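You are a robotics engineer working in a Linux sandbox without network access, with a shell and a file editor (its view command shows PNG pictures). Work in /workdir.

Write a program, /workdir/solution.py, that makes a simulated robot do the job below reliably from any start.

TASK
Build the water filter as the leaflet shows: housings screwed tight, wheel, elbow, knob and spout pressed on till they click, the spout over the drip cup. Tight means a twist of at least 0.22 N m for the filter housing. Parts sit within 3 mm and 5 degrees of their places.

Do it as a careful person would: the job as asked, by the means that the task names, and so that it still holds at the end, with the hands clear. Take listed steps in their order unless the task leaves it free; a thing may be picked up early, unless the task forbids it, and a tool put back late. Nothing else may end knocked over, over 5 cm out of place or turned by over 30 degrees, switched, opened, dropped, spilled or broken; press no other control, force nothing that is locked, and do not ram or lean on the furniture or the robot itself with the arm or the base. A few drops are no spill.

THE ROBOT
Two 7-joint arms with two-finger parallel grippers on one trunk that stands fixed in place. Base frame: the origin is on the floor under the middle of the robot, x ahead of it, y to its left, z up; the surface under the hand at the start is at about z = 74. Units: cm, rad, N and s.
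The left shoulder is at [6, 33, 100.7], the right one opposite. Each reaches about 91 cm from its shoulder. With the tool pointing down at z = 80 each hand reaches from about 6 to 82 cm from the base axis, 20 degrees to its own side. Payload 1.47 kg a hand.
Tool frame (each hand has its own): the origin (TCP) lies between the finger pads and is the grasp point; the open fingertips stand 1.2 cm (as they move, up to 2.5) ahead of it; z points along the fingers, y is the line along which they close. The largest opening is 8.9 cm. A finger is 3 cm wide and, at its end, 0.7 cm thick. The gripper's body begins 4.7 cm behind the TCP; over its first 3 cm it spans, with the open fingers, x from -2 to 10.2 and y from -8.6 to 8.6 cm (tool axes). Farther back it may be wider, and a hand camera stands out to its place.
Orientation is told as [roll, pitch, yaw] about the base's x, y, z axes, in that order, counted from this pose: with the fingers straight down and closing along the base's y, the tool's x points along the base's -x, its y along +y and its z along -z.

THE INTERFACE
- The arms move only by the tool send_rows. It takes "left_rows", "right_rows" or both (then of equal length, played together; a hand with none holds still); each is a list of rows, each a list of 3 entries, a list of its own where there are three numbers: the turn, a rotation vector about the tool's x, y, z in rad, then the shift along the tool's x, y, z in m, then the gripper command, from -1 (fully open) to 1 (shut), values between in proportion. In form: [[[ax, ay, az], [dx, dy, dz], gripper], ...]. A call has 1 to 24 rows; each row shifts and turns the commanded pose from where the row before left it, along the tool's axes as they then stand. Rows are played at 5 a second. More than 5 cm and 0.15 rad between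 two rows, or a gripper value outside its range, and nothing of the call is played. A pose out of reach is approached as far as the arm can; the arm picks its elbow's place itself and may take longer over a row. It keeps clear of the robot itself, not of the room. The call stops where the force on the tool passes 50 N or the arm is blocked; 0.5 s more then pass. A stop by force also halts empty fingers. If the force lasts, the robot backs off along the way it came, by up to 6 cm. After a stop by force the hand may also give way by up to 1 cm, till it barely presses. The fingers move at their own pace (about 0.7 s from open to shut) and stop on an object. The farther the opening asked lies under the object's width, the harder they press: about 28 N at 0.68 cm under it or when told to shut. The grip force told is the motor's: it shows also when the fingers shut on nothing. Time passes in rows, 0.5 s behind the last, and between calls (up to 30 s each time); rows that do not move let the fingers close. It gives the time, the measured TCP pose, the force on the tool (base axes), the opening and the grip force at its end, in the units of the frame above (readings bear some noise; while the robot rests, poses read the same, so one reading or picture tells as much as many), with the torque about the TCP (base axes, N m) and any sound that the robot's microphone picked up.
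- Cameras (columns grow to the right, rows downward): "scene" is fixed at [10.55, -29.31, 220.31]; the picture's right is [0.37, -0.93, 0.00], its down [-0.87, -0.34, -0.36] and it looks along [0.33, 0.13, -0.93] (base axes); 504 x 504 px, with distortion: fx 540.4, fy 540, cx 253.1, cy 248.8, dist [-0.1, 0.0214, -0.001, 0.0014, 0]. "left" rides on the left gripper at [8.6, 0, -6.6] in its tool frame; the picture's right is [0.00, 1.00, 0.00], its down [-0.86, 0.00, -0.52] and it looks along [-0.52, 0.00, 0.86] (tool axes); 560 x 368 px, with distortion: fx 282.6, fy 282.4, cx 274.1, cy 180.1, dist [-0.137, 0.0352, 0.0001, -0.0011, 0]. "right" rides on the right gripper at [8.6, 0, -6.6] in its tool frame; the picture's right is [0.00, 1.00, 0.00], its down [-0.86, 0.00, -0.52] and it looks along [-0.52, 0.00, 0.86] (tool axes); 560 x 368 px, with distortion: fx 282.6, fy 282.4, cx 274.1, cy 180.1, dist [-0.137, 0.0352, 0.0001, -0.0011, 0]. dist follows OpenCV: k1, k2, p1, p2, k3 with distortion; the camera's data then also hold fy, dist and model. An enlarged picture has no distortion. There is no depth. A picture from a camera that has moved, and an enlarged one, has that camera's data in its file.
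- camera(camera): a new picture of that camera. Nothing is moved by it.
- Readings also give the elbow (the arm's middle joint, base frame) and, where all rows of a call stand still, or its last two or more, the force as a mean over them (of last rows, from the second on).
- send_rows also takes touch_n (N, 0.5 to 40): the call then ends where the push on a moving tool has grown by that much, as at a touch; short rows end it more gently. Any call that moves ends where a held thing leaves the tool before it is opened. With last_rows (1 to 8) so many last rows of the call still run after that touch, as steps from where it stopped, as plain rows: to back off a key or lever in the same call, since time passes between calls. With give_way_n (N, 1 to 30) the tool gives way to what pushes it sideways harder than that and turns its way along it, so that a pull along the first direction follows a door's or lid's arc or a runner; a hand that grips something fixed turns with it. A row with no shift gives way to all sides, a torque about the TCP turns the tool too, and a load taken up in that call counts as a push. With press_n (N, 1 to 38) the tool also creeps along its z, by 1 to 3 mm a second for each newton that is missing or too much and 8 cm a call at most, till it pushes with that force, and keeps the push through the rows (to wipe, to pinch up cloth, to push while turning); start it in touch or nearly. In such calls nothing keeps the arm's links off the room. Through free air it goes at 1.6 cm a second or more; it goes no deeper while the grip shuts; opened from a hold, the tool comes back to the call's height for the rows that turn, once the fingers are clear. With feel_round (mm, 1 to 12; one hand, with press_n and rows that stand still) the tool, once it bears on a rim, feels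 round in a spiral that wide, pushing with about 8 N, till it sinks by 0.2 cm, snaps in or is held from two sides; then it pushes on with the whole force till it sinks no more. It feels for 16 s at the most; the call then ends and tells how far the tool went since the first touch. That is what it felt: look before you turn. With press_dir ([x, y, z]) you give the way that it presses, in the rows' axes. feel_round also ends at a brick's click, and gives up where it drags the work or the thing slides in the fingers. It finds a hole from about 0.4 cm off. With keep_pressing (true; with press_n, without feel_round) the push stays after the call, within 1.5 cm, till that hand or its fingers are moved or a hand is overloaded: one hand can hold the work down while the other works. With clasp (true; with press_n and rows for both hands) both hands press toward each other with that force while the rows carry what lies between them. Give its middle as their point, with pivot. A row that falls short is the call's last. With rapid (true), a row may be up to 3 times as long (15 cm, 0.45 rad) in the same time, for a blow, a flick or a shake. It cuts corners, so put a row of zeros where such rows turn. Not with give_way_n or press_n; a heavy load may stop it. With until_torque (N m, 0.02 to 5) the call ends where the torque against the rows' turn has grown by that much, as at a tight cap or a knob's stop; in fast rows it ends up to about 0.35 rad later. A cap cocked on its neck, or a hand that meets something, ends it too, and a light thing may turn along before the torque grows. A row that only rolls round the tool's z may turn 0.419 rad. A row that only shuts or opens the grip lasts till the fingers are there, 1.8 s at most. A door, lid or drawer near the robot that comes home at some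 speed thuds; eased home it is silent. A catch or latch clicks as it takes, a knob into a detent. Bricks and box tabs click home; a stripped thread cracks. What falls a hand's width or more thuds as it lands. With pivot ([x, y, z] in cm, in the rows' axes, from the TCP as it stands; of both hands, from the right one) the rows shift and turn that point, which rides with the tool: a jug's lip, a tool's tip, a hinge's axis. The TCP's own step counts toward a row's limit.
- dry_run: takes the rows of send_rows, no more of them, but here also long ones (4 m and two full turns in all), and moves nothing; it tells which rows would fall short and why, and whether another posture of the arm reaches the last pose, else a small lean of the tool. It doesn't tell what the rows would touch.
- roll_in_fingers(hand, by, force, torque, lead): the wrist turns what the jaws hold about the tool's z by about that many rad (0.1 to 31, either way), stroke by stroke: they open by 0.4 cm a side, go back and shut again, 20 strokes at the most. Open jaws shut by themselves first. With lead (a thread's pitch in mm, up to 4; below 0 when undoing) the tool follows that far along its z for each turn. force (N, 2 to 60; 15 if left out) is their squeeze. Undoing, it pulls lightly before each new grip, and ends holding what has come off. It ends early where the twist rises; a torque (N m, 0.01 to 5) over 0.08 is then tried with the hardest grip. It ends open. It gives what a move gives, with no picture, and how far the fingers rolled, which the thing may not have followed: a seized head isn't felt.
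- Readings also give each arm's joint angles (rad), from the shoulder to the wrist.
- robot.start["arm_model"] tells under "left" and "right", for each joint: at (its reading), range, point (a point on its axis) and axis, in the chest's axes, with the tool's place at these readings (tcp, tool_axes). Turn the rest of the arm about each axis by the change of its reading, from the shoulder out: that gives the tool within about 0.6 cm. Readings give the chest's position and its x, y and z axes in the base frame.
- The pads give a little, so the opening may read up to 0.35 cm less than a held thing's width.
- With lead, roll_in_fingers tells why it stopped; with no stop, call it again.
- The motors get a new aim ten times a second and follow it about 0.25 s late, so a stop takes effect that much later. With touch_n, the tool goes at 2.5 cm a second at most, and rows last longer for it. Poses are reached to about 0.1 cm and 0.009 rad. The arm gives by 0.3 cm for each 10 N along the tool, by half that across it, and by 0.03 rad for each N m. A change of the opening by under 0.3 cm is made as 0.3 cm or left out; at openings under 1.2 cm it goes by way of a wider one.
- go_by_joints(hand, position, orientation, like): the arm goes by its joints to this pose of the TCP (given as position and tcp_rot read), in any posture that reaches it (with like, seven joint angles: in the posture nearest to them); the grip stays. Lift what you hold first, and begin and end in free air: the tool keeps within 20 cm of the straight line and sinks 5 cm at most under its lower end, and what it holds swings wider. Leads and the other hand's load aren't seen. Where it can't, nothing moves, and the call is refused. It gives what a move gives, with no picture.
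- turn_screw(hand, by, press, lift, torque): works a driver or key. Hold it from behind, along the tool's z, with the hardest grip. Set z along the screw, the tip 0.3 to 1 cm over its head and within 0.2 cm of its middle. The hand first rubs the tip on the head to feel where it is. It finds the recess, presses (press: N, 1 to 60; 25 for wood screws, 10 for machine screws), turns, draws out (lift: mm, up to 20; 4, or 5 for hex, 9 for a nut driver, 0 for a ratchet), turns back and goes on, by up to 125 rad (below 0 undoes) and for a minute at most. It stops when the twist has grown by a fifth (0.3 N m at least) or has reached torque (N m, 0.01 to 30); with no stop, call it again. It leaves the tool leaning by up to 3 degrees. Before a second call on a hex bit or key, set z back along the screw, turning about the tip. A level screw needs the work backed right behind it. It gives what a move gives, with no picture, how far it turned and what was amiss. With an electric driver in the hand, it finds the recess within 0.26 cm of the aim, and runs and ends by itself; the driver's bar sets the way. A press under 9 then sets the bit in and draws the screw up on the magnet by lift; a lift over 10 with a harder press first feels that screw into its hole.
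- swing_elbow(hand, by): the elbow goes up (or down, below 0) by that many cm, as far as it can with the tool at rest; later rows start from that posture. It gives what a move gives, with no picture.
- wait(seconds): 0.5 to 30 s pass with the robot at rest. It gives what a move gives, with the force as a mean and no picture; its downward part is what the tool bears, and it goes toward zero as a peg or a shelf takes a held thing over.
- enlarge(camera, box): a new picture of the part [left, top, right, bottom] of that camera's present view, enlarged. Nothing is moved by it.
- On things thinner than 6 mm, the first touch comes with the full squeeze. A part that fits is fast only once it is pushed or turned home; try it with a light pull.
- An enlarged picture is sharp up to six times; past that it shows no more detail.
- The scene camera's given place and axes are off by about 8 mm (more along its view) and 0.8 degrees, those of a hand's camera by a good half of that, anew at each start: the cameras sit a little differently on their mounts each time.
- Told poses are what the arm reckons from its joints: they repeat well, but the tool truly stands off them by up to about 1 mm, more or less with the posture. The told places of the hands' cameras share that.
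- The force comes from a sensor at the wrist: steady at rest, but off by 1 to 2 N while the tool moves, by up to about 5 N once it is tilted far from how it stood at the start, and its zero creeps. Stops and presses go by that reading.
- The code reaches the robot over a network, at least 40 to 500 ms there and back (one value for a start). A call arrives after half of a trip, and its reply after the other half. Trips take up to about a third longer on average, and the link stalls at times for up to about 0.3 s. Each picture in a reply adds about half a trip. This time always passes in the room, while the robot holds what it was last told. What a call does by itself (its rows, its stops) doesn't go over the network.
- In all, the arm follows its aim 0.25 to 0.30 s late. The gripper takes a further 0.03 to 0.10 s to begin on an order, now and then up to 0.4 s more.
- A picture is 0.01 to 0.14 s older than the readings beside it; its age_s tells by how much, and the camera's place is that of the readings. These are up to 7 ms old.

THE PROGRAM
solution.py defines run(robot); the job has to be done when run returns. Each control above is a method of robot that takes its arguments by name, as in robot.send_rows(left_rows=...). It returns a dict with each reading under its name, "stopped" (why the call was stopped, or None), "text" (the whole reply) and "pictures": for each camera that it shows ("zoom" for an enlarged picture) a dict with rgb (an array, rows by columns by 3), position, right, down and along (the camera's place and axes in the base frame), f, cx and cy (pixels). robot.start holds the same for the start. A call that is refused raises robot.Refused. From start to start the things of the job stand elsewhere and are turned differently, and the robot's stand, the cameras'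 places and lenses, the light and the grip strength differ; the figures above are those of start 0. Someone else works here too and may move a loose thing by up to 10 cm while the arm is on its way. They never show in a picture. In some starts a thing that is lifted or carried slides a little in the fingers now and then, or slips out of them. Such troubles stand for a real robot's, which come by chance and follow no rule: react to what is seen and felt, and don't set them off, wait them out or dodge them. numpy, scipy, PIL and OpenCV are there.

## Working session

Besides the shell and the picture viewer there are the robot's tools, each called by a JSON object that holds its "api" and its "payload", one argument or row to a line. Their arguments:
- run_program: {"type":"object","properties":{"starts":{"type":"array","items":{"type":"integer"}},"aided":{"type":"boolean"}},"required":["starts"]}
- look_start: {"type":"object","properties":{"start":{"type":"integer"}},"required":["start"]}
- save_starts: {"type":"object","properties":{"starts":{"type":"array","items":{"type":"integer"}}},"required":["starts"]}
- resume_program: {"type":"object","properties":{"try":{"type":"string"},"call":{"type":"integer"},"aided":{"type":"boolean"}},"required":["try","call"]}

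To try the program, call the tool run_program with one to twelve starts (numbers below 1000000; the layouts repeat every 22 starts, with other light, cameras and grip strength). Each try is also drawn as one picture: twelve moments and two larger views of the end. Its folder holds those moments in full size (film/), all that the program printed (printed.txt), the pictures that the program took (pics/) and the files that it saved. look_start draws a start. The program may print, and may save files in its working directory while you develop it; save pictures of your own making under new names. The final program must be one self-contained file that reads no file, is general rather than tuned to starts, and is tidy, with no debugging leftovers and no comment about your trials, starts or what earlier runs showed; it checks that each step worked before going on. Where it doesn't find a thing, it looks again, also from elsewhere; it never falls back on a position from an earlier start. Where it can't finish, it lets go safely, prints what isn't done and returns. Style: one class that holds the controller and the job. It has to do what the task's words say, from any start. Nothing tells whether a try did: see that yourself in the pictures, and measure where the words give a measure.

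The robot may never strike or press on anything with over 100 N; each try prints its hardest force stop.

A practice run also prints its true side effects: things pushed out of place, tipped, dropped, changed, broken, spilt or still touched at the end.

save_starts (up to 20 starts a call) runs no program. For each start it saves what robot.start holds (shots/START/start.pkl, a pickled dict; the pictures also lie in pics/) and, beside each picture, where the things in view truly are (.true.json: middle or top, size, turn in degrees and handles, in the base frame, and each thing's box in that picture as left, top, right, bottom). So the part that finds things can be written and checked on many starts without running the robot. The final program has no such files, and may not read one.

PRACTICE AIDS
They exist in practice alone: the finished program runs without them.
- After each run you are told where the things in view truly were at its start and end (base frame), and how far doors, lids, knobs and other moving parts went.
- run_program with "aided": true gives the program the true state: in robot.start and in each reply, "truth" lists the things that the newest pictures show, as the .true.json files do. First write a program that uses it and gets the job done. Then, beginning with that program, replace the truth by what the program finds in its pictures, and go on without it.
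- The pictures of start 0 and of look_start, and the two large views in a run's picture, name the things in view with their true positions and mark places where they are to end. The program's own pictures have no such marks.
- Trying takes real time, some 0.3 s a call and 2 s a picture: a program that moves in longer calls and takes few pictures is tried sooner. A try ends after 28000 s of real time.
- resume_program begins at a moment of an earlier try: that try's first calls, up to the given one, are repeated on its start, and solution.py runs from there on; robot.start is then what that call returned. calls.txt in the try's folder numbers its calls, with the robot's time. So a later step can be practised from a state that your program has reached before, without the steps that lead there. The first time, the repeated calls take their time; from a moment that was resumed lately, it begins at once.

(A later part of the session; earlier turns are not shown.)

```bash
cd /workdir && cat src/d_planning.py src/e_robot.py
```

```text
# ---------------------------------------------------------------- arms

LEVERS = np.array([60, 60, 45, 45, 25, 25, 12])
BALL_POINTS = unit(np.array([X, -X, Y, -Y, -Z, X - Z, -X - Z, Y - Z, -Y - Z]))


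def arm_of(start, hand):
    """An arm's joints as twists in the base frame, and balls that cover its links."""
    model = start["arm_model"][hand]
    chest = pose(start["chest position"], np.transpose(start["chest axes"]))
    points, axes = carry(chest, model["point"]), unit(np.array(model["axis"]) @ chest[:3, :3].T)
    twists = np.zeros((7, 4, 4))
    twists[:, :3, :3], twists[:, :3, 3] = np.cross(np.eye(3), axes[:, None]), np.cross(points, axes)
    tool = chest @ pose(model["tcp"], Rotation.from_matrix(np.transpose(model["tool_axes"])).as_matrix())
    side = 1 if hand == "left" else -1
    shoulder, elbow, wrist, flange = points[[1, 3, 5, 6]]
    fore, out = axes[4] * np.sign(axes[4] @ (wrist - elbow)), side * axes
    runs = [(2, (shoulder + points[2]) / 2, points[2], 6.0, 3), (3, elbow, elbow + 7.5 * out[3], 5.2, 2),
            (3, elbow + 7 * out[3], wrist - 20 * fore, 5.2, 3), (3, wrist - 16 * fore, wrist - 13 * fore, 5.0, 2),
            (4, wrist - 13 * fore + 2 * out[5], wrist + 6 * out[5], 4.5, 4), (5, wrist, wrist + 3 * out[5], 4.8, 2),
            (5, flange - 11 * tool[:3, 2], flange, 4.6, 3)]
    link, middle, radius = (np.array(column) for column in zip(*(
        (link, middle, radius) for link, a, b, radius, count in runs for middle in np.linspace(a, b, count))))
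    return SimpleNamespace(side=side, shoulder=shoulder, rest=np.array(model["at"]), twists=twists, tool=tool,
                           limits=np.transpose(model["range"]) + [[0.1], [-0.1]], points=points, axes=axes,
                           link=link, middle=middle, radius=radius)


def link_motions(arm, joints):
    """How each link has moved from the arm's rest, for a list of postures."""
    change = (np.atleast_2d(joints) - arm.rest)[..., None, None]
    motions = np.eye(4) + np.sin(change) * arm.twists + (1 - np.cos(change)) * (arm.twists @ arm.twists)
    for index in range(1, 7):
        motions[:, index] = motions[:, index - 1] @ motions[:, index]
    return motions


def tools_at(arm, joints):
    return link_motions(arm, joints)[:, 6] @ arm.tool


def arm_points(arm, joints):
    motions = link_motions(arm, joints)[:, arm.link]
    middles = (motions[..., :3, :3] @ arm.middle[..., None])[..., 0] + motions[..., :3, 3]
    return (middles[:, :, None] + arm.radius[:, None, None] * BALL_POINTS).reshape(len(middles), -1, 3)


def solve_joints(arm, tools, joints, swivel=None, rounds=12):
    """Postures near the given ones that reach the tool poses, and whether they do.

    With swivel, the third joint is drawn to that angle and the last one may wrap round.
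    """
    joints = np.array(np.broadcast_to(joints, (len(tools), 7)))
    low, high = arm.limits.copy()
    if swivel is not None:
        low[6], high[6] = -np.inf, np.inf
    for count in range(rounds):
        motions = link_motions(arm, joints)
        reached = motions[:, 6] @ arm.tool
        axes = (motions[..., :3, :3] @ arm.axes[..., None])[..., 0]
        points = (motions[..., :3, :3] @ arm.points[..., None])[..., 0] + motions[..., :3, 3]
        jacobian = np.concatenate([np.cross(axes, reached[:, None, :3, 3] - points) / 30, axes], -1)
        twist = Rotation.from_matrix(tools[:, :3, :3] @ reached[:, :3, :3].swapaxes(1, 2)).as_rotvec()
        error = np.c_[(tools[:, :3, 3] - reached[:, :3, 3]) / 30, twist]
        step = np.zeros_like(joints)
        if swivel is not None and count < rounds - 5:
            step[:, 2] = swivel - joints[:, 2]
        wanted = error[..., None] - jacobian.swapaxes(1, 2) @ step[..., None]
        step += (jacobian @ np.linalg.solve(jacobian.swapaxes(1, 2) @ jacobian + 1e-3 * np.eye(6), wanted))[..., 0]
        joints = (joints + step / np.abs(step / 0.5).max(1, keepdims=True).clip(1)).clip(low, high)
    joints[:, 6] = (joints[:, 6] + np.pi) % (2 * np.pi) - np.pi
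    return joints, (np.linalg.norm(error, axis=1) < 0.003) & (np.abs(joints[:, 6]) <= arm.limits[1, 6] + 1e-6)


def first_guess(arm, tools):
    """Rough postures with the elbow up, from which the tool poses can be solved."""
    away = tools[:, :3, 3] - 22 * tools[:, :3, 2] - arm.shoulder
    stretch = np.linalg.norm(away, axis=1) / 70
    joints = np.zeros((len(tools), 7))
    joints[:, 0] = -arm.side * np.arctan2(away[:, 1], away[:, 0])
    joints[:, 1], joints[:, 3], joints[:, 5] = 1.6 * stretch - 0.8, 3.2 - 2.2 * stretch, 1.2
    relative = tools_at(arm, joints)[:, :3, :3].swapaxes(1, 2) @ tools[:, :3, :3]
    sense = np.sign(arm.axes[6] @ arm.tool[:3, 2])
    joints[:, 6] = sense * np.arctan2(relative[:, 1, 0] - relative[:, 0, 1], relative[:, 0, 0] + relative[:, 1, 1])
    return joints


# ---------------------------------------------------------------- room to move

MARGINS = np.array([0.15, 0.5, 1.0, 2.0])
BLOCKED = 1000.0


def relief_of(ground, things):
    """The height of all that stands on each cell of the table, widened by each of the margins."""
    heights = ground.copy()
    for thing in things:
        points = carry(thing.frame, thing.kind.shape.skin)
        np.maximum.at(heights, cells_of(points), points[:, 2].astype(np.float32))
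    sizes = 2 * np.round(MARGINS / FLOOR_CELL - 0.15).astype(int) + 1
    return np.dstack([cv2.dilate(heights, cv2.getStructuringElement(cv2.MORPH_ELLIPSE, (n, n))) for n in sizes])


def crowding(relief, points, costs=(BLOCKED, 3.0, 1.0, 0.3), above=0.05):
    """For each set of points, the cost of the margins that it does not keep."""
    return (relief[cells_of(points)] + above > points[..., 2:]).any(-2) @ np.array(costs)


def postures_for(arm, relief, tools, nearby=()):
    """The best posture for each tool pose, and its cost.

    nearby holds lists of poses which the arm must also reach from there, by rows.
    """
    swivels = np.array([0.0, -0.6, 0.6])
    count = len(tools)
    tools, swivel = np.tile(tools, (len(swivels), 1, 1)), np.repeat(swivels, count)
    joints, reached = solve_joints(arm, tools, first_guess(arm, tools), swivel, 18)
    costs = np.where(reached, 0.4 * np.abs(swivel), BLOCKED)
    for others in (None, *nearby):
        live = np.flatnonzero(costs < BLOCKED)
        if not len(live):
            break
        there = joints[live]
        if others is not None:
            there, reached = solve_joints(arm, others[live % count], there, rounds=6)
            costs[live] += BLOCKED * (~reached | (np.abs(there - joints[live]).max(1) > 0.9))
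        strain = 4 * (np.abs(there[:, 3] - 1.7) - 0.95).clip(0) + 2 * (np.abs(there[:, 6]) - 2.6).clip(0)
        costs[live] += (crowding(relief, arm_points(arm, there), (BLOCKED, BLOCKED, 6, 2), 1.0) + strain) / (1 + len(nearby))
    best = costs.reshape(-1, count).argmin(0) * count + np.arange(count)
    return joints[best], np.where(costs[best] < BLOCKED / 4, costs[best], BLOCKED)


def reach_along(arm, relief, joints, tools, gap):
    """Through how many of a close row of tool poses the arm can go from a posture, and leave upward."""
    for count, tool in enumerate(tools):
        joints, reached = solve_joints(arm, np.array([tool, raised(tool, HOVER)]), joints, rounds=6)
        if (not reached.all() or crowding(relief, arm_points(arm, joints), (1, 1, 0, 0), 1.0).any()
                or crowding(relief, carry(tool, hand_points(gap)), (1, 1, 0, 0))):
            return count
    return len(tools)


def parked(joints):
    """A folded posture in front of the arm's own shoulder."""
    return np.array([-0.1, -0.8, 0.0, 2.55, 0.0, 1.4, np.clip(joints[6], -2.6, 2.6)])


def ways_out(arm, joints):
    """Postures through which a move can leave or reach this one: higher, nearer the shoulder, or with the elbow upright."""
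    tool, home = tools_at(arm, [joints, parked(joints)])
    inward = (home - tool)[:3, 3] * [1, 1, 0]
    tools = np.array([shifted(tool, Z * up + inward * share)
                      for up, share in ((6, 0), (14, 0), (6, 0.15), (14, 0.15), (22, 0.15), (14, 0.4), (24, 0.4))])
    postures, reached = solve_joints(arm, tools, joints, rounds=8)
    unswivelled = [joints * (1, 1, 0, 1, 1, 1, 1) - (0, lift, 0, 0, 0, 0, 0) for lift in (0.3, 0.6)]
    return [joints, *postures[reached], *unswivelled, parked(joints)]


def effort(first, second):
    return np.linalg.norm((second - first) * LEVERS, axis=-1)


def best_route(arm, relief, start, goal, carried):
    """The clearest and shortest list of postures from start to goal, after its cost."""
    @cache
    def cost_of(first, second):
        first, second = np.array(first), np.array(second)
        length = effort(first, second)
        steps = np.linspace(first, second, int(length / 2.5) + 2)[1:]
        hand = crowding(relief, spread(tools_at(arm, steps), carried), (BLOCKED, 60, 25, 10), 1.5)
        links = crowding(relief, arm_points(arm, steps), (BLOCKED, 200, 25, 5), 2.0)
        return (length > 0) * (length + 8 + hand.sum() + links.sum())

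    routes = [(start, a, b, goal) for a in ways_out(arm, start) for b in ways_out(arm, goal)]
    best = np.inf, None
    for length, index in sorted((effort(np.array(r[:-1]), np.array(r[1:])).sum(), i) for i, r in enumerate(routes)):
        if length > best[0]:
            break
        route = routes[index]
        cost = sum(cost_of(tuple(a), tuple(b)) for a, b in zip(route, route[1:]))
        if cost < best[0]:
            best = cost, route
    return best


# ---------------------------------------------------------------- choosing grasps

HOVER = 7.0


def way_up(tools):
    """The steepest way by which open jaws can leave what stands between them."""
    return unit(Z - tools[..., :3, 1] * tools[..., 2:3, 1])


def raised(tools, rise):
    tools = tools.copy()
    tools[..., :3, 3] += rise * way_up(tools)
    return tools


def lifts_off(thing, tool, gap):
    """Whether jaws this wide open can rise from round a thing; only a bent one may be in their way."""
    return thing.kind.symmetry > 1 or all(
        clears(thing.kind.shape, inverse(thing.frame) @ raised(tool, rise), gap) for rise in (1.5, 3.5, 5.5))


def within_reach(arm, tools):
    """A quick test that rules out most tool poses that the arm cannot take."""
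    wrists = tools[..., :3, 3] - 22 * tools[..., :3, 2]
    return ((np.abs(tools[..., 2, 1]) < 0.6) & (tools[..., 2, 2] < 0.1) & (arm.side * tools[..., 1, 3] > -CROSSING)
            & (np.linalg.norm(wrists - arm.shoulder, axis=-1) < 73))


def reach_for(arm, relief, frames, grasps, plays, rise):
    """For each grasp, the best of the frames to use it at: its cost, its index and the posture above it.

    The jaws are to have room when open by each of the plays; by a third one only if that can be.
    """
    tools = np.array([frames @ grasp.tool for grasp in grasps])
    costs = BLOCKED * ~within_reach(arm, tools) + 1.5 * (1 + tools[..., 2, 2]) + 3 * np.abs(tools[..., 2, 1])
    for grasp, row, there in zip(grasps, costs, tools):
        for play, worst in zip(plays, (BLOCKED, BLOCKED, 3.0)):
            live, fingers_at = row < BLOCKED, hand_points(min(grasp.width + play, WIDEST))[:-len(BODY_POINTS)]
            row[live] += crowding(relief, spread(there[live], fingers_at), (worst, 0.8, 0.3, 0.1))
        row += crowding(relief, spread(raised(there, 1.5), LINE_OF_SIGHT), (2.5, 0, 0, 0))
        for share in (0, 0.4, 1):
            live = (row < BLOCKED) & ((share == 0) | (np.abs(there[:, 2, 1]) > 0.1))
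            row[live] += crowding(relief, spread(raised(there[live], share * rise), BODY_POINTS), (0, BLOCKED, 3, 0.7), 0.5)
    live, joints = costs < BLOCKED, np.zeros((*costs.shape, 7))
    if live.any():
        joints[live], strain = postures_for(arm, relief, raised(tools[live], rise), [tools[live]])
        costs[live] += strain
    best = costs.argmin(1)
    return costs.min(1), best, joints[np.arange(len(grasps)), best]


def cheapest(moves):
    return min(filter(None, moves), key=lambda move: move.cost, default=None)


def best_move(arms, thing, here, goals=None, there=None, rise=HOVER, choice=None):
    """The best way for one hand to take a thing and, with goals, bring it to one of them; or None.

    here and there are the reliefs that hold at both ends; choice lists other grasps than those of its kind.
    """
    frames, moves = thing.frame @ thing.kind.twins, []
    for hand, arm in arms.items():
        grasps = [grasp for grasp in choice or thing.kind.grasps if all(
            within_reach(arm, ends @ grasp.tool).any() for ends in (frames, goals) if ends is not None)]
        for batch in (grasps[first:first + 8] for first in range(0, len(grasps), 8)):
            if moves and min(move.cost for move in moves) < batch[0].cost + 2:
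                break
            costs, starts, postures = reach_for(arm, here, frames, batch, (0, 1.0, 2.4), HOVER)
            costs[[cost < BLOCKED and not lifts_off(thing, thing.frame @ grasp.tool, grasp.width + 1)
                   for cost, grasp in zip(costs, batch)]] = BLOCKED
            live, ends = np.flatnonzero(costs < BLOCKED), np.zeros(len(batch), int)
            if len(live) and goals is not None:
                leaving, ends[live], _ = reach_for(arm, there, goals, [batch[index] for index in live], (0, 0.7), rise)
                costs[live] += leaving
            moves += [SimpleNamespace(cost=cost + grasp.cost, thing=thing, hand=hand, grasp=grasp, frame=frames[start],
                                      joints=joints, goal=None if goals is None else goals[end])
                      for cost, grasp, start, joints, end in zip(costs, batch, starts, postures, ends) if cost < BLOCKED]
    return cheapest(moves)


def next_kit(views, room):
    """The kit to the left as a list of one thing, if its green pegs show; its tall chrome posts hardly do."""
    green = cv2.blur(colour_maps(views, [], room)(6)[list(COLOURS).index("green")], (2, 2))
    pegs = MAP[(green > 70) & (MAP[..., 1] > 30) & (MAP[..., 0] < 66)]
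    if not len(pegs):
        return []
    guess = pose((np.median(pegs[:, 0]), pegs[:, 1].min() + 1, TABLE))
    return [thing_at(NEXT_KIT, *settled(views, NEXT_KIT, [guess], 3.0))]


def far_corner(kits):
    """Heights over the table that cover all that stands beyond the kit to the left."""
    corner = kits[0].frame[:2, 3] + (-8, 6) if kits else (46, 44)
    return np.float32(16.5) * (MAP > corner).all(-1)


def ground_of(views, things, room):
    """The heights of the table and of all on it that is not of the kit."""
    wood, hidden_cells = bare_table(views, things)
    explained = wood | hidden_cells | footprints(things, 1.0) | (cv2.dilate(room, square(2)) > 0)
    unknown = cv2.morphologyEx(np.uint8(~explained), cv2.MORPH_OPEN, square(2.5))
    heights = np.maximum(room, 11 * unknown * (MAP[..., 0] > 34))
    heights[footprints(things, 0.8)] = 0
    rings = [thing.frame[:2, 3] for thing in things if thing.kind is RING and thing.frame[2, 3] > TABLE + 1]
    if len(rings) > 1:
        first, last = max(product(rings, rings), key=lambda pair: np.linalg.norm(pair[0] - pair[1]))
        along, across = np.moveaxis((MAP - (first + last) / 2) @ turn(Z * heading(last - first))[:2, :2], -1, 0)
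        heights[(np.abs(along) < np.linalg.norm(last - first) / 2 + 4) & (np.abs(across) < 1.9)] = 1.2
    return TABLE + on_floor(heights)


def on_floor(heights):
    """A map of heights, spread over the finer cells of the floor."""
    return heights[map_cells(FLOOR_LOW + FLOOR_CELL * (np.moveaxis(np.indices(FLOOR_SIZE), 0, -1) + 0.5))]


def free_places(relief, kind, rest, count):
    """For a few spots on the table, the handiest first: the poses there in which a thing leaves room for the fingers."""
    free = relief[..., 0] < TABLE + 0.1
    free[:cells_of(np.array([TABLE_FRONT, 0]))[0]] = False
    room = FLOOR_CELL * cv2.distanceTransform(np.uint8(free), cv2.DIST_L2, 3)
    frames = turns_of(24) @ shifted(rest, -carry(rest, kind.middle) * (1, 1, 0))
    spots = np.array([(x, y, TABLE) for x in np.arange(34.0, 84) for y in np.arange(-44.0, 44)])
    spare = np.array([room[cells_of(spots[:, None] + points)].min(1) for points in spread(frames, kind.shape.skin[:60])]).T
    costs = np.linalg.norm((spots[:, :2] - (44, 0)) * (1, 0.7), axis=1) / 6 + 1.5 * (5 - spare.max(1)).clip(0)
    costs[spare.max(1) < 1.8] = np.inf
    places = []
    while len(places) < count and costs.min() < np.inf:
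        best = costs.argmin()
        roomy = pose(spots[best]) @ frames[spare[best] > min(spare[best].max() - 0.7, 4)]
        rolls = turns_of(2 if kind.symmetry > 2 and not is_round(kind, rest) else 1)
        places.append(np.vstack([roomy @ roll for roll in rolls]))
        costs[np.linalg.norm(spots - spots[best], axis=1) < 6] = np.inf
    return places


def goals_at(base, seat):
    """The poses in which the fingers may leave a part at its seat."""
    return shifted(base.frame @ seat.frames, Z * seat.drop)


# ---------------------------------------------------------------- the robot and its job

class Failure(Exception):
    """A step did not work; suspect is a thing that may not be as it was thought to be."""

    def __init__(self, text, suspect=None):
        super().__init__(text)
        self.suspect = suspect


class Refusal(Failure):
    """The robot would not do a call."""


class FilterBuilder:
    def __init__(self, robot):
        self.robot, self.state = robot, robot.start
        self.arms = {hand: arm_of(robot.start, hand) for hand in HANDS}
        self.openings = dict.fromkeys(HANDS, WIDEST)
        self.lenses = {hand: lens_of(robot.start["pictures"][hand], self.tool(hand)) for hand in HANDS}
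        self.things, self.filled, self.fast, self.perches = [], [], [], []
        self.base = self.room = self.load = None
        self.hand = HANDS[0]
        self.ground = np.full(FLOOR_SIZE, 200, np.float32)
        (x0, x1), (y0, y1) = cells_of(np.array([[-30, -48], [78, 50]]))
        self.ground[x0:x1, y0:y1] = TABLE + 16

    # ------------------------------------------------------------ moving

    def call(self, control, **arguments):
        """Uses a control; tells why it stopped, if it did."""
        try:
            self.state = {**self.state, **getattr(self.robot, control)(**arguments)}
        except self.robot.Refused as refusal:
            raise Refusal(f"{control} was refused ({refusal})") from refusal
        if self.heard("pop") and self.load is None and self.fast and self.fast[-1].clicks:
            loosened = self.fast.pop()
            self.set_filled([seat for seat in self.filled if seat is not loosened])
        if self.heard("snap|click") and self.load is not None and self.open_seats()[0].clicks:
            self.fast.append(self.open_seats()[0])
        return self.state["stopped"]

    def heard(self, sound):
        return re.search(rf"heard:.*\b({sound})", self.state["text"]) is not None

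    def tool(self, hand):
        axes = Rotation.from_euler("xyz", self.state[f"{hand}_tcp_rot"]).as_matrix() @ FINGERS_DOWN
        return pose(self.state[f"{hand}_position"], axes)

    def joints(self, hand):
        return np.array(self.state[f"{hand}_joint angles"])

    def gap(self, hand):
        return self.state[f"{hand}_finger_gap"]

    def others(self, *left_out):
        return [thing for thing in self.things if not among(thing, left_out)]

    def relief(self, *left_out):
        return relief_of(self.ground, self.others(self.load, *left_out))

    def send(self, hand, steps, **options):
        """Plays turns and shifts in the tool's axes; tells why they stopped, if they did."""
        grip = float(np.clip(1 - 2 * self.openings[hand] / WIDEST, -1, 1))
        rows = [[[float(a) for a in twist], [float(d) / 100 for d in shift], grip] for twist, shift in steps]
        for first in range(0, len(rows), 24):
            if self.call("send_rows", **{f"{hand}_rows": rows[first:first + 24]}, **options):
                break
        return self.state["stopped"]

    def pass_through(self, hand, tools, **options):
        """Moves the tool through a close row of poses, the first of which it has."""
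        steps = [inverse(first) @ second for first, second in zip(tools, tools[1:])]
        return self.send(hand, [(turn_vector(step[:3, :3]), step[:3, 3]) for step in steps], **options)

    def glide(self, hand, goal, step=2.5, **options):
        """Moves the tool on a straight line."""
        tool = self.tool(hand)
        twist, shift = turn_vector(goal[:3, :3] @ tool[:3, :3].T), (goal - tool)[:3, 3]
        shares = np.linspace(0, 1, int(max(np.linalg.norm(shift) / step, np.linalg.norm(twist) / 0.12)) + 2)
        return self.pass_through(hand, [nudged(tool, share * np.r_[shift, twist], tool[:3, 3]) for share in shares], **options)

    def set_opening(self, hand, opening):
        self.openings[hand] = np.clip(opening, 0, WIDEST)
        self.send(hand, [STILL])

    def travel(self, hand, joints, tool=None):
        """Takes the arm to a posture, clear of all that is known to be in the way."""
        for other in HANDS:
            if other != hand and np.abs(parked(self.joints(other)) - self.joints(other))[:6].max() > 0.1:
                self.follow(other, parked(self.joints(other)), None)
        self.follow(hand, joints, tool)

    def follow(self, hand, goal, tool):
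        arm, carried = self.arms[hand], hand_points(self.gap(hand))[::2]
        self.hand = hand
        if self.load is not None and self.load.hand == hand:
            carried = np.vstack([carried, carry(self.load.in_hand, self.load.kind.shape.skin[:300])])
        cost, route = best_route(arm, self.relief(), self.joints(hand), goal, carried)
        self.note("route" if cost < 400 else "ROUTE", hand, round(cost))
        stops = [stop for a, b in zip(route, route[1:]) if effort(a, b) > 0
                 for stop in np.linspace(a, b, int(np.abs(b - a)[:6].max() / 1.3) + 2)[1:]]
        for stop in stops:
            self.go_to(hand, stop, tool if tool is not None and stop is stops[-1] else tools_at(arm, stop)[0])

    def go_to(self, hand, joints, tool):
        """Takes the arm straight to a posture: by its joints, or by rows where that is refused."""
        angles = Rotation.from_matrix(tool[:3, :3] @ FINGERS_DOWN).as_euler("xyz")
        try:
            self.call("go_by_joints", hand=hand, position=tool[:3, 3].tolist(), orientation=angles.tolist(), like=joints.tolist())
        except Refusal:
            start = self.joints(hand)
            self.note("by rows", start, joints, tool[:3, 3], angles)
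            postures = np.linspace(start, joints, int(max(np.abs(joints - start).sum() / 0.12, effort(start, joints) / 1.5)) + 2)
            self.pass_through(hand, [self.tool(hand), *tools_at(self.arms[hand], postures[1:])])
            self.note("by rows", self.joints(hand))
        if self.state["stopped"] or np.linalg.norm((self.tool(hand) - tool)[:3, 3]) > 2:
            raise Failure(f"the {hand} arm was stopped on its way")

    # ------------------------------------------------------------ looking

    def picture(self, hand):
        """A new view from a hand's camera."""
        self.call("camera", camera=hand)
        if self.load is not None:
            self.load.frame = self.tool(self.load.hand) @ self.load.in_hand
        return view_of(self.state["pictures"][hand], self.lenses[hand], self.tool(hand), self.gap(hand))

    def look_at(self, point, distance, hands=HANDS, earlier=()):
        """A view of the point: from overhead where that can be, and unlike the earlier ones."""
        ways = [Z] + [turn(Z * around) @ turn(Y * lean) @ Z for lean in (0.35, 0.7) for around in EIGHTHS]
        cameras = np.array([pose(point + distance * way, axes_along(-way, turn(Z * roll) @ Y) @ turn(-0.1 * X))
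                            for way in ways for roll in EIGHTHS])
        relief, options = self.relief(), []
        sight = point + (cameras[:, None, :3, 3] - point) * np.linspace(0.2, 1, 25)[:, None]
        costs = 4 * (1 + cameras[:, 2, 2]) + crowding(self.relief()[..., :1] * (len(self.things) > 0), sight, [6.0])
        for view in earlier:
            costs += 4 * (1 - np.linalg.norm(cameras[:, :3, 3] - view.told[:3, 3], axis=1) / (0.6 * distance)).clip(0)
            costs += 1.5 * (cameras[:, :3, 0] @ view.told[:3, 0]).clip(0)
        for hand in hands:
            arm, tools = self.arms[hand], cameras @ inverse(self.lenses[hand].told)
            total = costs + 2 * (1 + tools[:, 2, 2]) + BLOCKED * ((arm.side * tools[:, 1, 3] < -CROSSING) | (tools[:, 0, 3] < 25))
            total += crowding(relief, spread(tools, hand_points(self.gap(hand))[::3]), (0, 0, BLOCKED, 5), 3.0)
            live = np.flatnonzero(total < BLOCKED)
            if len(live):
                joints, strain = postures_for(arm, relief, tools[live])
                total = total[live] + strain + effort(self.joints(hand), joints) / 80
                options.append((total.min(), hand, joints[total.argmin()], tools[live[total.argmin()]]))
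        cost, hand, joints, tool = min(options, key=lambda option: option[0], default=(BLOCKED,) * 4)
        if cost >= BLOCKED and distance < 50:
            return self.look_at(point, distance + 6, hands, earlier)
        if cost >= BLOCKED:
            raise Failure(f"no view of {np.round(point[:2])}")
        self.travel(hand, joints, tool)
        return self.picture(hand)
```

```bash
cd /workdir && cat src/b_parts.py && cat dev/dbg.py dev/ed.py dev/dry.sh
```

```text
# ---------------------------------------------------------------- the kit

COLOURS = {  # brightness, warmth and greenness beside the table's wood: means, then spreads
    "wood": ((-0.1, 0.03, 0.0), (0.7, 0.17, 0.06)), "white": ((0.4, -0.5, -0.04), (0.35, 0.18, 0.06)),
    "grey": ((-0.3, -0.6, -0.05), (0.35, 0.15, 0.06)), "black": ((-0.75, -0.53, -0.06), (0.45, 0.18, 0.06)),
    "glass": ((0.05, -0.72, -0.03), (0.3, 0.18, 0.06)), "chrome": ((0.1, -0.48, -0.04), (0.7, 0.22, 0.07)),
    "blue": ((-0.4, -1.42, -0.1), (0.5, 0.35, 0.12)), "red": ((-0.25, 0.4, -0.36), (0.5, 0.3, 0.14)),
    "orange": ((-0.25, 0.48, -0.1), (0.5, 0.2, 0.07)), "yellow": ((0.0, 0.65, 0.3), (0.5, 0.35, 0.14)),
    "green": ((-0.5, -0.8, 0.45), (0.5, 0.35, 0.2))}
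UPRIGHT, SIDE, OTHER_SIDE, OVER = (0, 0, 0), (0, 90, 0), (0, -90, 0), (0, 180, 0)


def hold(width, span, floors, spins=(0.0,), at=(0, 0, 0), turned=(0, 0, 0), cost=0.0, is_firm=True):
    """A line that the jaws can close on: its width, its span, and the floors the fingers may reach down to.

    A part can be pressed home only by a firm hold.
    """
    return SimpleNamespace(width=width, span=span, floors=floors, spins=spins, cost=cost, is_firm=is_firm,
                           frame=pose(at, turn(np.radians(turned))))


def clears(shape, tool, gap):
    """Whether the hand, at this pose in a shape's frame, stays off the shape."""
    return distance_to(hand_shape(gap), carry(inverse(tool), shape.skin[:500])).min() > 0


def grasps_of(shape, holds, leans=range(-90, 91, 15), setbacks=(0, 0.75, 1.5)):
    """The tool poses in which a shape can be gripped, the best first."""
    grasps = []
    for hold, lean, back in product(holds, np.radians(leans), setbacks):
        side, tip, axes = 1 if lean >= 0 else -1, fingertip(hold.width), turn(Y * lean) @ FINGERS_DOWN
        for (rank, floor), spin in product(enumerate(hold.floors), hold.spins):
            corner = np.array([side * (1.55 * np.cos(2 * lean) + back), 0, floor])
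            tool = pose(corner - axes @ [-1.55 * side, 0, tip], axes)
            x, _, z = carry(inverse(tool), np.outer(np.linspace(*hold.span, 20), Z)).T
            covered = np.mean((np.abs(x) < 1.3) & (z < tip) & (z > tip - 4.3))
            tool = hold.frame @ yawed((0, 0, 0), spin) @ tool
            if covered > 0.45 and clears(shape, tool, hold.width + 0.3):
                cost = hold.cost + 0.5 * rank + 1.5 * abs(lean) + 0.3 * (side < 0) + 0.5 * back + 2 * (1 - covered)
                grasps.append(SimpleNamespace(tool=tool, width=hold.width, cost=cost, is_firm=hold.is_firm, is_rough=False))
    return sorted(grasps, key=lambda grasp: grasp.cost)


def shun(kind, failed):
    """Makes a grasp that went wrong, and those like it, a later choice."""
    for grasp in kind.grasps:
        grasp.cost += 2 * (grasp.width == failed.width and np.abs(grasp.tool - failed.tool)[:3, :3].max() < 0.4)
    kind.grasps.sort(key=lambda grasp: grasp.cost)


def straight_grasps(kind):
    return [grasp for grasp in kind.grasps if grasp.tool[2, 2] < -0.999]


def rough_grasps(thing):
    """Grasps across a thing's outline as it lies, from any side; it may turn as the jaws close."""
    points, holds = carry(thing.frame, thing.kind.shape.skin), []
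    low, top = points[:, 2].min(), points[:, 2].max()
    floor = max(low + 0.2, (low + top) / 2 - 0.6)
    for spin, offset in product(np.arange(12) * np.pi / 12, (0, -0.7, 0.7)):
        x, y, _ = (points @ turn(Z * spin)).T
        if np.ptp(y) < WIDEST - 1.2:
            middle = turn(Z * spin) @ (x.mean() + offset, (y.min() + y.max()) / 2, 0)
            holds.append(hold(round(np.ptp(y), 1), (floor, min(top, floor + 2)), (floor,), (spin, spin + np.pi), middle,
                              cost=np.ptp(y) + 2 * abs(offset)))
            holds[-1].frame = inverse(thing.frame) @ holds[-1].frame
    grasps = grasps_of(thing.kind.shape, holds, (0, 15, 30, -30, 45), [0])
    return [SimpleNamespace(**{**vars(grasp), "is_rough": True}) for grasp in grasps]


def kind(name, holds=(), symmetry=24, rests=(UPRIGHT,), tumbles=(), raised=(), reversible=False, **solids):
    """A kind of thing, with its solids by colour.

    rests are the turns that it may be laid out in on the table, tumbles those that it may fall into,
    raised the heights at which it may stand on a holder, twins the moves after which it looks the same.
    """
    shape = shape_of([solid for group in solids.values() for solid in group])
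    coats = [skin(shape_of(group), 0.2) for group in solids.values()]
    tints = np.repeat([list(COLOURS).index(colour) for colour in solids], [len(coat) for coat in coats])
    order = np.random.default_rng(0).permutation(len(tints))
    shape.skin, shape.tints = np.vstack(coats)[order], tints[order]
    rests, tumbles = ([pose(-Z * (shape.skin @ tilt[2]).min() * (tilt[2, 2] < 1), tilt) for tilt in map(turn, np.radians(turns))]
                      for turns in (rests, tumbles))
    flips = [np.eye(4), pose(Z * shape.skin[:, 2].max(), turn(Y * np.pi))][:1 + reversible]
    return SimpleNamespace(name=name, solids=solids, shape=shape, middle=shape.skin.mean(0), symmetry=symmetry,
                           rests=rests, tumbles=tumbles, raised=[pose(Z * height) for height in raised],
                           grasps=grasps_of(shape, holds), twins=np.vstack([flip @ turns_of(symmetry) for flip in flips]))


def strip_to_press():
    """A kind of thing whose grasps set the lower edge of the shut fingertips on it."""
    strip = kind("strip to press on", symmetry=2, grey=[tube(0, 0.1, 0.1)])
    for lean in np.radians((0, 15, -15, 30, -30, 50)):
        axes = turn(Y * lean) @ FINGERS_DOWN
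        tool = pose(-axes @ (-1.55 * np.sign(lean), 0, fingertip(0)), axes)
        strip.grasps.append(SimpleNamespace(tool=tool, width=0.0, cost=4 * abs(lean)))
    return strip


def bend(middle, radius, first, last, thickness):
    """A pipe's bend in the y-z plane, as short tubes."""
    angles = np.linspace(first, last, 5)
    knots = middle + radius * np.c_[0 * angles, np.cos(angles), np.sin(angles)]
    return [tube(0, np.linalg.norm(b - a), thickness, at=a, along=b - a, has_rims=False) for a, b in zip(knots, knots[1:])]


STAGES = [np.array([x, 0.6, 0]) for x in (-10.83, -2.53, 5.77)]
INLET, OUTLET = np.array([-16.22, 0.6, 0]), np.array([13.59, 2.0, 0])
VALVE, HOLDER = np.array([16.02, -2.79, 0]), np.array([13.59, -8.4, 0])

BASE = kind("base", symmetry=1,
            white=[box((-18.02, -4.75, 0.45), (18.02, 4.75, 2.52)), box((-17.7, -4.44, 2.5), (17.7, 4.44, 2.8), has_rims=False),
                   tube(2.8, 4.7, 1.09, 0.6, OUTLET), tube(2.8, 4.32, 0.99, 0.48, INLET),
                   tube(0.3, 1.4, 3.43, 2.96, HOLDER), tube(0.3, 0.7, 2.96, at=HOLDER, has_rims=False),
                   *(tube(2.8, 4.29, 2.24, 1.93, at) for at in STAGES)],
            blue=[tube(2.8, 4.57, 0.61, at=at) for at in STAGES],
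            chrome=[tube(2.8, 3.2, 0.86, at=VALVE), tube(3.2, 4.23, 0.4, at=VALVE)])
RING = kind("sealing ring", [hold(0.98, (0.08, 0.5), (0.08,), (0, np.pi), Y * 2.26)], raised=[1.2], reversible=True,
            red=[tube(0, 0.4, 2.78, 2.32)])
SEDIMENT, CARBON, MINERAL = (
    kind(f"{name} cartridge", [hold(3.56, (4.4, 7), (4.4,)), hold(3.56, (2.4, 5), (2.4,), cost=1.0)], rests=[UPRIGHT, SIDE],
         reversible=True, **{colour: [tube(0, 6.87, 1.78, 0.64)]})
    for name, colour in (("sediment", "white"), ("carbon", "black"), ("mineral", "orange")))
CAP = kind("cartridge cap", [hold(1.38, (1.25, 2.15), (1.25,)), hold(4.32, (0.25, 1), (0.25,), cost=1.0),
                             hold(4.32, (-0.75, 0), (-0.75, -1.2), turned=OVER, cost=2.0)], tumbles=[(0, 144, 0)],
           blue=[*hollow(0, 0.98, 2.16, 1.88, 0.68), tube(0.98, 2.12, 0.68)])
HOUSING = kind("filter housing", [hold(5.5, (7.1, 9.25), (7.1,)), hold(5.38, (3.6, 6.2), (3.6,), cost=1.0),
                                  hold(5.38, (-3.4, -0.8), (-3.4,), turned=OVER, cost=2.0)], rests=[UPRIGHT, SIDE],
               glass=[tube(0, 6.97, 2.69)], white=[tube(6.97, 9.3, 2.75), tube(9.3, 10.72, 0.59)])
BAR = kind("top bar", [hold(2.56, (1.2, 2.75), (1.2,), np.arange(6) * np.pi / 6)], symmetry=2, tumbles=[(90, 0, 0)],
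           blue=[tube(0, 2.72, 1.3, 0.64), *(solid for side in (-1, 1) for solid in (
               tube(0, 1.12, 1.3, 0.64, X * side * 8.3), box((side * 4.15 - 3.1, -0.79, 0.1), (side * 4.15 + 3.1, 0.79, 1.04))))])
KNOB = kind("knob", [hold(2.34, (0.5, 2.0), (0.5,)), hold(2.34, (-1.5, 0), (-1.5,), turned=OVER, cost=2.0)],
            rests=[UPRIGHT, SIDE], tumbles=[OVER], green=hollow(0, 1.98, 1.17, 0.4, 1.3))
WHEEL = kind("wheel", [hold(3.2, (1.1, 2.1), (1.1, 0.5)), hold(3.2, (-2.05, -1.05), (-2.05, -2.7), turned=OVER, cost=2.0),
                       hold(2.15, (-0.5, 0.5), (-0.7,), at=Z * 1.07, turned=(90, 0, 0), cost=2.5)],
             rests=[UPRIGHT, SIDE, OVER], raised=[1.4], yellow=[tube(0, 1.0, 0.59), tube(1.0, 2.11, 1.61)])
ELBOW = kind("elbow", [hold(1.8, (1.6, 3.5), (1.6,), (np.pi / 2, -np.pi / 2)),
                       hold(3.3, (2.0, 3.35), (1.6, 1.0, 0.4), (0, np.pi), Y * 0.74, cost=0.5),
                       *(hold(3.3, (-0.6, 0.6), (-0.75,), (0, np.pi), (0, 0.74, 2.67), side, 1.5) for side in (SIDE, OTHER_SIDE)),
                       *(hold(3.55, (-0.45, 0.45), (-0.75,), (np.pi / 2, -np.pi / 2), Z * 1.78, side, 2.5) for side in (SIDE, OTHER_SIDE)),
                       *(hold(width, (-0.35, 0.35), (-0.75,), (spin, spin + np.pi), at, side, 3.0) for side in (SIDE, OTHER_SIDE)
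                         for width, spin, at in ((1.0, 0, Z * 0.35), (1.46, np.pi / 2, (0, 1.9, 2.67))))],
             symmetry=1, rests=[SIDE, OTHER_SIDE], raised=[1.13],
             grey=[tube(0, 1.27, 0.5), tube(1.27, 3.55, 0.9),
                   tube(0.6, 2.05, 0.63, at=Z * 2.67, along=Y, has_rims=False),
                   tube(2.05, 2.39, 0.73, at=Z * 2.67, along=Y, has_rims=False)])
COLLAR = kind("spout collar", [hold(3.54, (0.25, 1.3), (0.25,)), hold(3.54, (-1.3, 0), (-1.3,), turned=OVER, cost=2.0)],
              tumbles=[(0, 111, 0), OVER], chrome=[tube(0, 1.3, 1.75, 1.13), tube(1.3, 1.92, 1.42, 1.13)])
CUP = kind("drip cup", [hold(5.82, (0.9, 2.15), (0.9,)), hold(5.82, (-1.6, 0), (-1.6,), turned=OVER, cost=2.0)],
           tumbles=[SIDE, OVER], grey=hollow(2.13, 0, 2.91, 2.6, 1.83))
GRID = kind("drip grid", [hold(5.1, (1.7, 2.55), (1.9, 0.5)), hold(5.1, (-2, 0), (-2,), turned=OVER, cost=2.0)],
            tumbles=[SIDE, OVER], chrome=hollow(0, 2.5, 2.54, 2.3, 2.3))
SPOUT = kind("spout", [hold(1.2, (7.6, 10.6), (7.5,), [-np.pi / 2]), hold(1.2, (7.6, 10.6), (7.5,), [np.pi / 2], cost=5.0),
                       *(hold(1.2, (12.4, 13.6), (11.5,), (np.pi / 2, -np.pi / 2), Y * y, cost=2.0, is_firm=False) for y in (-4.5, -6.5)),
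                       hold(1.2, (5, 7.5), (5,), (0, np.pi), cost=6.0, is_firm=False),
                       *(hold(1.2, (-0.3, 0.4), (-0.45,), (spin, spin + np.pi), at, side, 9.0, False) for side in (SIDE, OTHER_SIDE)
                         for spin, at in ((np.pi / 2, (0, -5.2, 13)), (0, (0, -10.5, 9.4)), (0, Z * 9)))],
             symmetry=1, rests=[SIDE, OTHER_SIDE], raised=[0.6],
             chrome=[tube(0, 1.8, 0.6), tube(1.8, 2.3, 1.3), tube(2.3, 2.55, 1.06), tube(2.55, 10, 0.6, has_rims=False),
                     *bend(np.array([0, -3, 10]), 3, 0, np.pi / 2, 0.6),
                     tube(3, 7.5, 0.6, at=Z * 13, along=-Y, has_rims=False),
                     *bend(np.array([0, -7.5, 10]), 3, np.pi / 2, np.pi, 0.6),
                     tube(8.4, 10, 0.6, at=Y * -10.5, has_rims=False)])
NECK = SPOUT.shape.skin[SPOUT.shape.skin[:, 2] > 2.6]
STAND = kind("spout's stand", symmetry=1, wood=[box((-2.55, -17.8, 0), (2.55, 2.5, 2.4))],
             black=[tube(2.4, 2.41, 0.56, at=Y * -9.7), tube(2.4, 2.41, 0.66, at=Y * -15.2)])
NEXT_KIT = kind("kit next to the filter's", symmetry=1, wood=[box((-1.7, -4.9, 0), (6.6, 16, 2.4))],
                green=[tube(2.4, 7.7, 0.5, at=Y * y) for y in (0, 6, 12)],
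                chrome=[tube(2.4, top, radius, at=(4.7, y, 0), has_rims=False)
                        for top, radius in ((10, 1.3), (14.9, 0.7)) for y in (-3.1, 2.9, 8.9)],
                white=[box((12.6, -8.2, 0), (21.1, -3.8, 8.2)), box((12.5, 0.1, 0), (24.7, 16, 1.5))])
STRIP = strip_to_press()
SEARCH_ORDER = [[BAR, RING, CAP, MINERAL, KNOB, WHEEL, HOUSING], [CUP, SEDIMENT, CARBON, GRID, COLLAR], [ELBOW, SPOUT]]


def thing_at(kind, frame, score=1.0, flat=True):
    """A thing as it is known: where it is, how sure that is, and whether it rests on the table or a holder."""
    return SimpleNamespace(kind=kind, frame=frame, score=score, flat=flat)


def among(item, items):
    return any(item is other for other in items)


def seat(kind, at, height, depth, drop=0.0, clicks=False):
    """A part's place on the base, how deep it goes in there, and how far above it the fingers let go."""
    frame = pose(at + Z * height)
    return SimpleNamespace(kind=kind, frame=frame, frames=frame @ turns_of(kind.symmetry), depth=depth, drop=drop, clicks=clicks)


TIGHT = 0.3
SEATS = [*(seat(RING, at, 2.8, 0.2, drop=1.65) for at in STAGES),
         *(seat(kind, at, 2.8, 1.8) for kind, at in zip((SEDIMENT, CARBON, MINERAL), STAGES)),
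         *(seat(CAP, at, 9.0, 0.8) for at in STAGES),
         *(seat(HOUSING, at, 3.3, 7.5, drop=0.6) for at in STAGES),
         seat(BAR, STAGES[1], 12.68, 1.4), seat(KNOB, VALVE, 3.1, 1.2, clicks=True),
         seat(ELBOW, INLET, 3.05, 1.3, clicks=True), seat(WHEEL, STAGES[1], 14.45, 1.0, clicks=True),
         seat(COLLAR, OUTLET, 2.8, 1.95), seat(CUP, HOLDER, 0.77, 0.7), seat(GRID, HOLDER, 1.15, 1.8),
         seat(SPOUT, OUTLET, 2.9, 1.9, clicks=True)]


def built(seats):
    """The base with a part in each of these seats, as one kind of thing."""
    solids = dict(BASE.solids)
    for seat in seats:
        for colour, group in seat.kind.solids.items():
            solids[colour] = solids.get(colour, []) + [solid._replace(frame=seat.frame @ solid.frame) for solid in group]
    return kind("base", symmetry=1, **solids)


def last_seat(kind):
    return [seat for seat in SEATS if seat.kind is kind][-1]


MAXFAIL = 7
_print = print
def print(*a, **k):
    if 'file' in k or not a[0].startswith('Trying'): _print(*a, **k)
import pickle, time, sys, json, traceback
np.set_printoptions(precision=2, suppress=True, linewidth=200)
class Dbg(FilterBuilder):
    def __init__(s, robot):
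        s.out = open('out.txt', 'w', buffering=1); s.pics = []; s.n = 0; s.truth = []; s.t0 = time.time()
        s.resumed = robot.start['t'] > 1
        if s.resumed:
            old = pickle.load(open('/workdir/shots/0/start.pkl', 'rb'))
            class R:
                start = old
            super().__init__(R); s.robot, s.state = robot, robot.start
        else: super().__init__(robot)
        if s.resumed: s.restore()
        s.keep(robot.start)
    def checkpoint(s, tag):
        import os, copy
        os.makedirs('/workdir/ck', exist_ok=True)
        d = {k: v for k, v in vars(s).items() if k not in ('robot', 'state', 'out', 'pics', 't0', 'resumed', 'fails')}
        class P(pickle.Pickler):
            def persistent_id(p, o):
                for k, v in globals().items():
                    if k.isupper() and v is o and isinstance(o, SimpleNamespace): return k
                if o is s.base.kind: return 'None'
                for i, v in enumerate(SEATS):
                    if v is o: return 'SEATS[%d]' % i
        import gzip
        with gzip.open('/workdir/ck/%s.gz' % s.key(), 'wb', 1) as f: P(f).dump(d)
        s.note('CHECKPOINT', tag, 'call', s.n, 't', s.state['t'], '/workdir/ck/%s.gz' % s.key())
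    def key(s): return '_'.join('%.0f' % v for v in (*s.state['left_position'], *s.state['right_position'])) + '_%.0f' % s.state['t']
    def restore(s):
        import gzip, glob
        class U(pickle.Unpickler):
            def persistent_load(p, k): return eval(k)
        here = np.array(s.key().split('_'), float)
        f = min(glob.glob('/workdir/ck/*.gz'), key=lambda f: np.abs(np.array(f[12:-3].split('_'), float) - here).sum())
        vars(s).update(U(gzip.open(f)).load()); s.base.kind = built(s.filled); s.note('restored', f, s.key())
    def true_local(s, name, near):
        if not s.truth: return
        b = [t for t in s.truth if 'filter base' in t['name']][-1]
        B = yawed((*b['centre'][:2], TABLE), np.radians(b['yaw'])) @ pose((0, 3.55, 0))
        for t in s.last_truth:
            if t['name'].endswith(name) and np.linalg.norm((carry(inverse(B), t['centre']) - near)[:2]) < 6: s.note('TRUE', carry(inverse(B), t['centre']), 'z', np.array(t['foot_top_z']) - 74, 'tilt', t['tilt'], 'yaw', (t['yaw'] - b['yaw']) % 360)
    def keep(s, r):
        if r.get('truth'): s.last_truth = r['truth']
        for t in r.get('truth') or []:
            s.truth = [o for o in s.truth if not (o['name'] == t['name'] and np.linalg.norm(np.subtract(o['centre'], t['centre'])) < 1)] + [t]
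    def note(s, *w):
        if w[0] == 'SEATS' and (w[2] is None or w[2] > .4): return
        print('   ', *w, file=s.out)
        if w[0] == 'FALLEN': s.note('TRUE', *[(t['centre'], t['tilt']) for t in s.truth if w[1] in t['name']][-3:])
        if w[0] == 'PLACED': s.true_local(w[1], w[2])
        if w[0] in ('SEATED', 'SURVEYED'): s.send('right', [STILL]); s.checkpoint(w[-1])
        if w[0] == 'FAILURE':
            s.fails = getattr(s, 'fails', 0) + 1
            if s.fails > MAXFAIL: raise SystemError('enough')
    def call(s, control, **k):
        s.state.pop('truth', None)
        try: super().call(control, **k); r = s.state
        except Refusal as e:
            print('REFUSED', control, e, file=s.out); raise
        s.n += 1; s.keep(r)
        h = k.get('hand') or k.get('camera') or ('left' if 'left_rows' in k else 'right')
        if control in ('camera', 'enlarge'):
            p = r['pictures'][h if control == 'camera' else 'zoom']
            q = dict(p); q['rgb'] = cv2.imencode('.png', p['rgb'])[1]
            s.pics.append(dict(n=s.n, cam=h, pic=q, tool=s.tool(h) if h != 'scene' else None, gap=s.gap(h) if h != 'scene' else None, truth=r.get('truth'),
                               lens=dict(vars(s.lenses[h])) if h != 'scene' else None, things=[(t.kind.name, t.frame.copy()) for t in s.things] + [(q.kind.name, s.base.frame @ q.frame) for q in s.filled]))
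            print(s.n, 'pic', len(s.pics) - 1, h, file=s.out)
        else:
            o = {a: b for a, b in k.items() if not a.endswith('rows') and a not in ('hand', 'position', 'orientation', 'like', 'press_dir')}
            extra = [l for l in r['text'].split('\n') if l and not l.startswith(('t:', 'left_', 'right_', 'chest', 'truth', 'stops so far')) and 'joints allow' not in l]
            print(s.n, control[:4], h[0], o or '', 'p', np.array(r[h + '_position']), 'F', np.array(r[h + '_wrist_force']).round(1), 'M', np.array(r[h + '_moment']), 'g', r[h + '_finger_gap'], r[h + '_grip_force'], ' '.join(extra).replace('the force on the tool changed by as much as was asked','TOUCH').split('; the commanded pose')[0][:500], *[l for l in extra if l.startswith('heard')], file=s.out)
        return r['stopped']
    def build(s):
        if not s.resumed: return super().build()
        if not s.filled: s.persist(s.fetch_early)
        s.fill_seats()
    def look_again(s, point, suspect):
        super().look_again(point, suspect)
        for seat in SEATS:
            if s.lacking(seat.kind) and seat is last_seat(seat.kind): s.note('LACKING', seat.kind.name, [(t['centre'], t['tilt']) for t in s.truth if seat.kind.name in t['name']][-2:])
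    def save(s):
        s.note('real %.0f s, cpu %.0f s, sim %.0f s' % (time.time() - s.t0, time.process_time(), s.state['t']))
        pickle.dump(dict(pics=s.pics, truth=s.truth), open('log.pkl', 'wb'))
def run(robot):
    s = Dbg(robot)
    try: main(s)
    except SystemError: s.note('ENOUGH')
    except Exception: traceback.print_exc(file=s.out); _print(traceback.format_exc()[-300:])
    finally: s.save()
def main(s): s.work()
import os
os.chdir('/workdir/src')
A,B,C,D,E,F,G,H=sorted(f for f in os.listdir('.') if f.endswith('.py'))
def rep(f,a,b,n=1):
    t=open(f).read();assert t.count(a)==n,(f,a,t.count(a));open(f,'w').write(t.replace(a,b))
def span(f,a,b,new):
    t=open(f).read();assert t.count(a)==1,(f,a,t.count(a));i=t.index(a);j=t.index(b,i) if b else len(t);open(f,'w').write(t[:i]+new+t[j:])
export OMP_NUM_THREADS=1; cd /workdir/dev; (timeout 570 python dry.py "${1:-range(22,32)}" > /tmp/w1 2>&1 & timeout 570 python dry.py "${2:-range(32,42)}" > /tmp/w2 2>&1; wait); cat /tmp/w1 /tmp/w2
```

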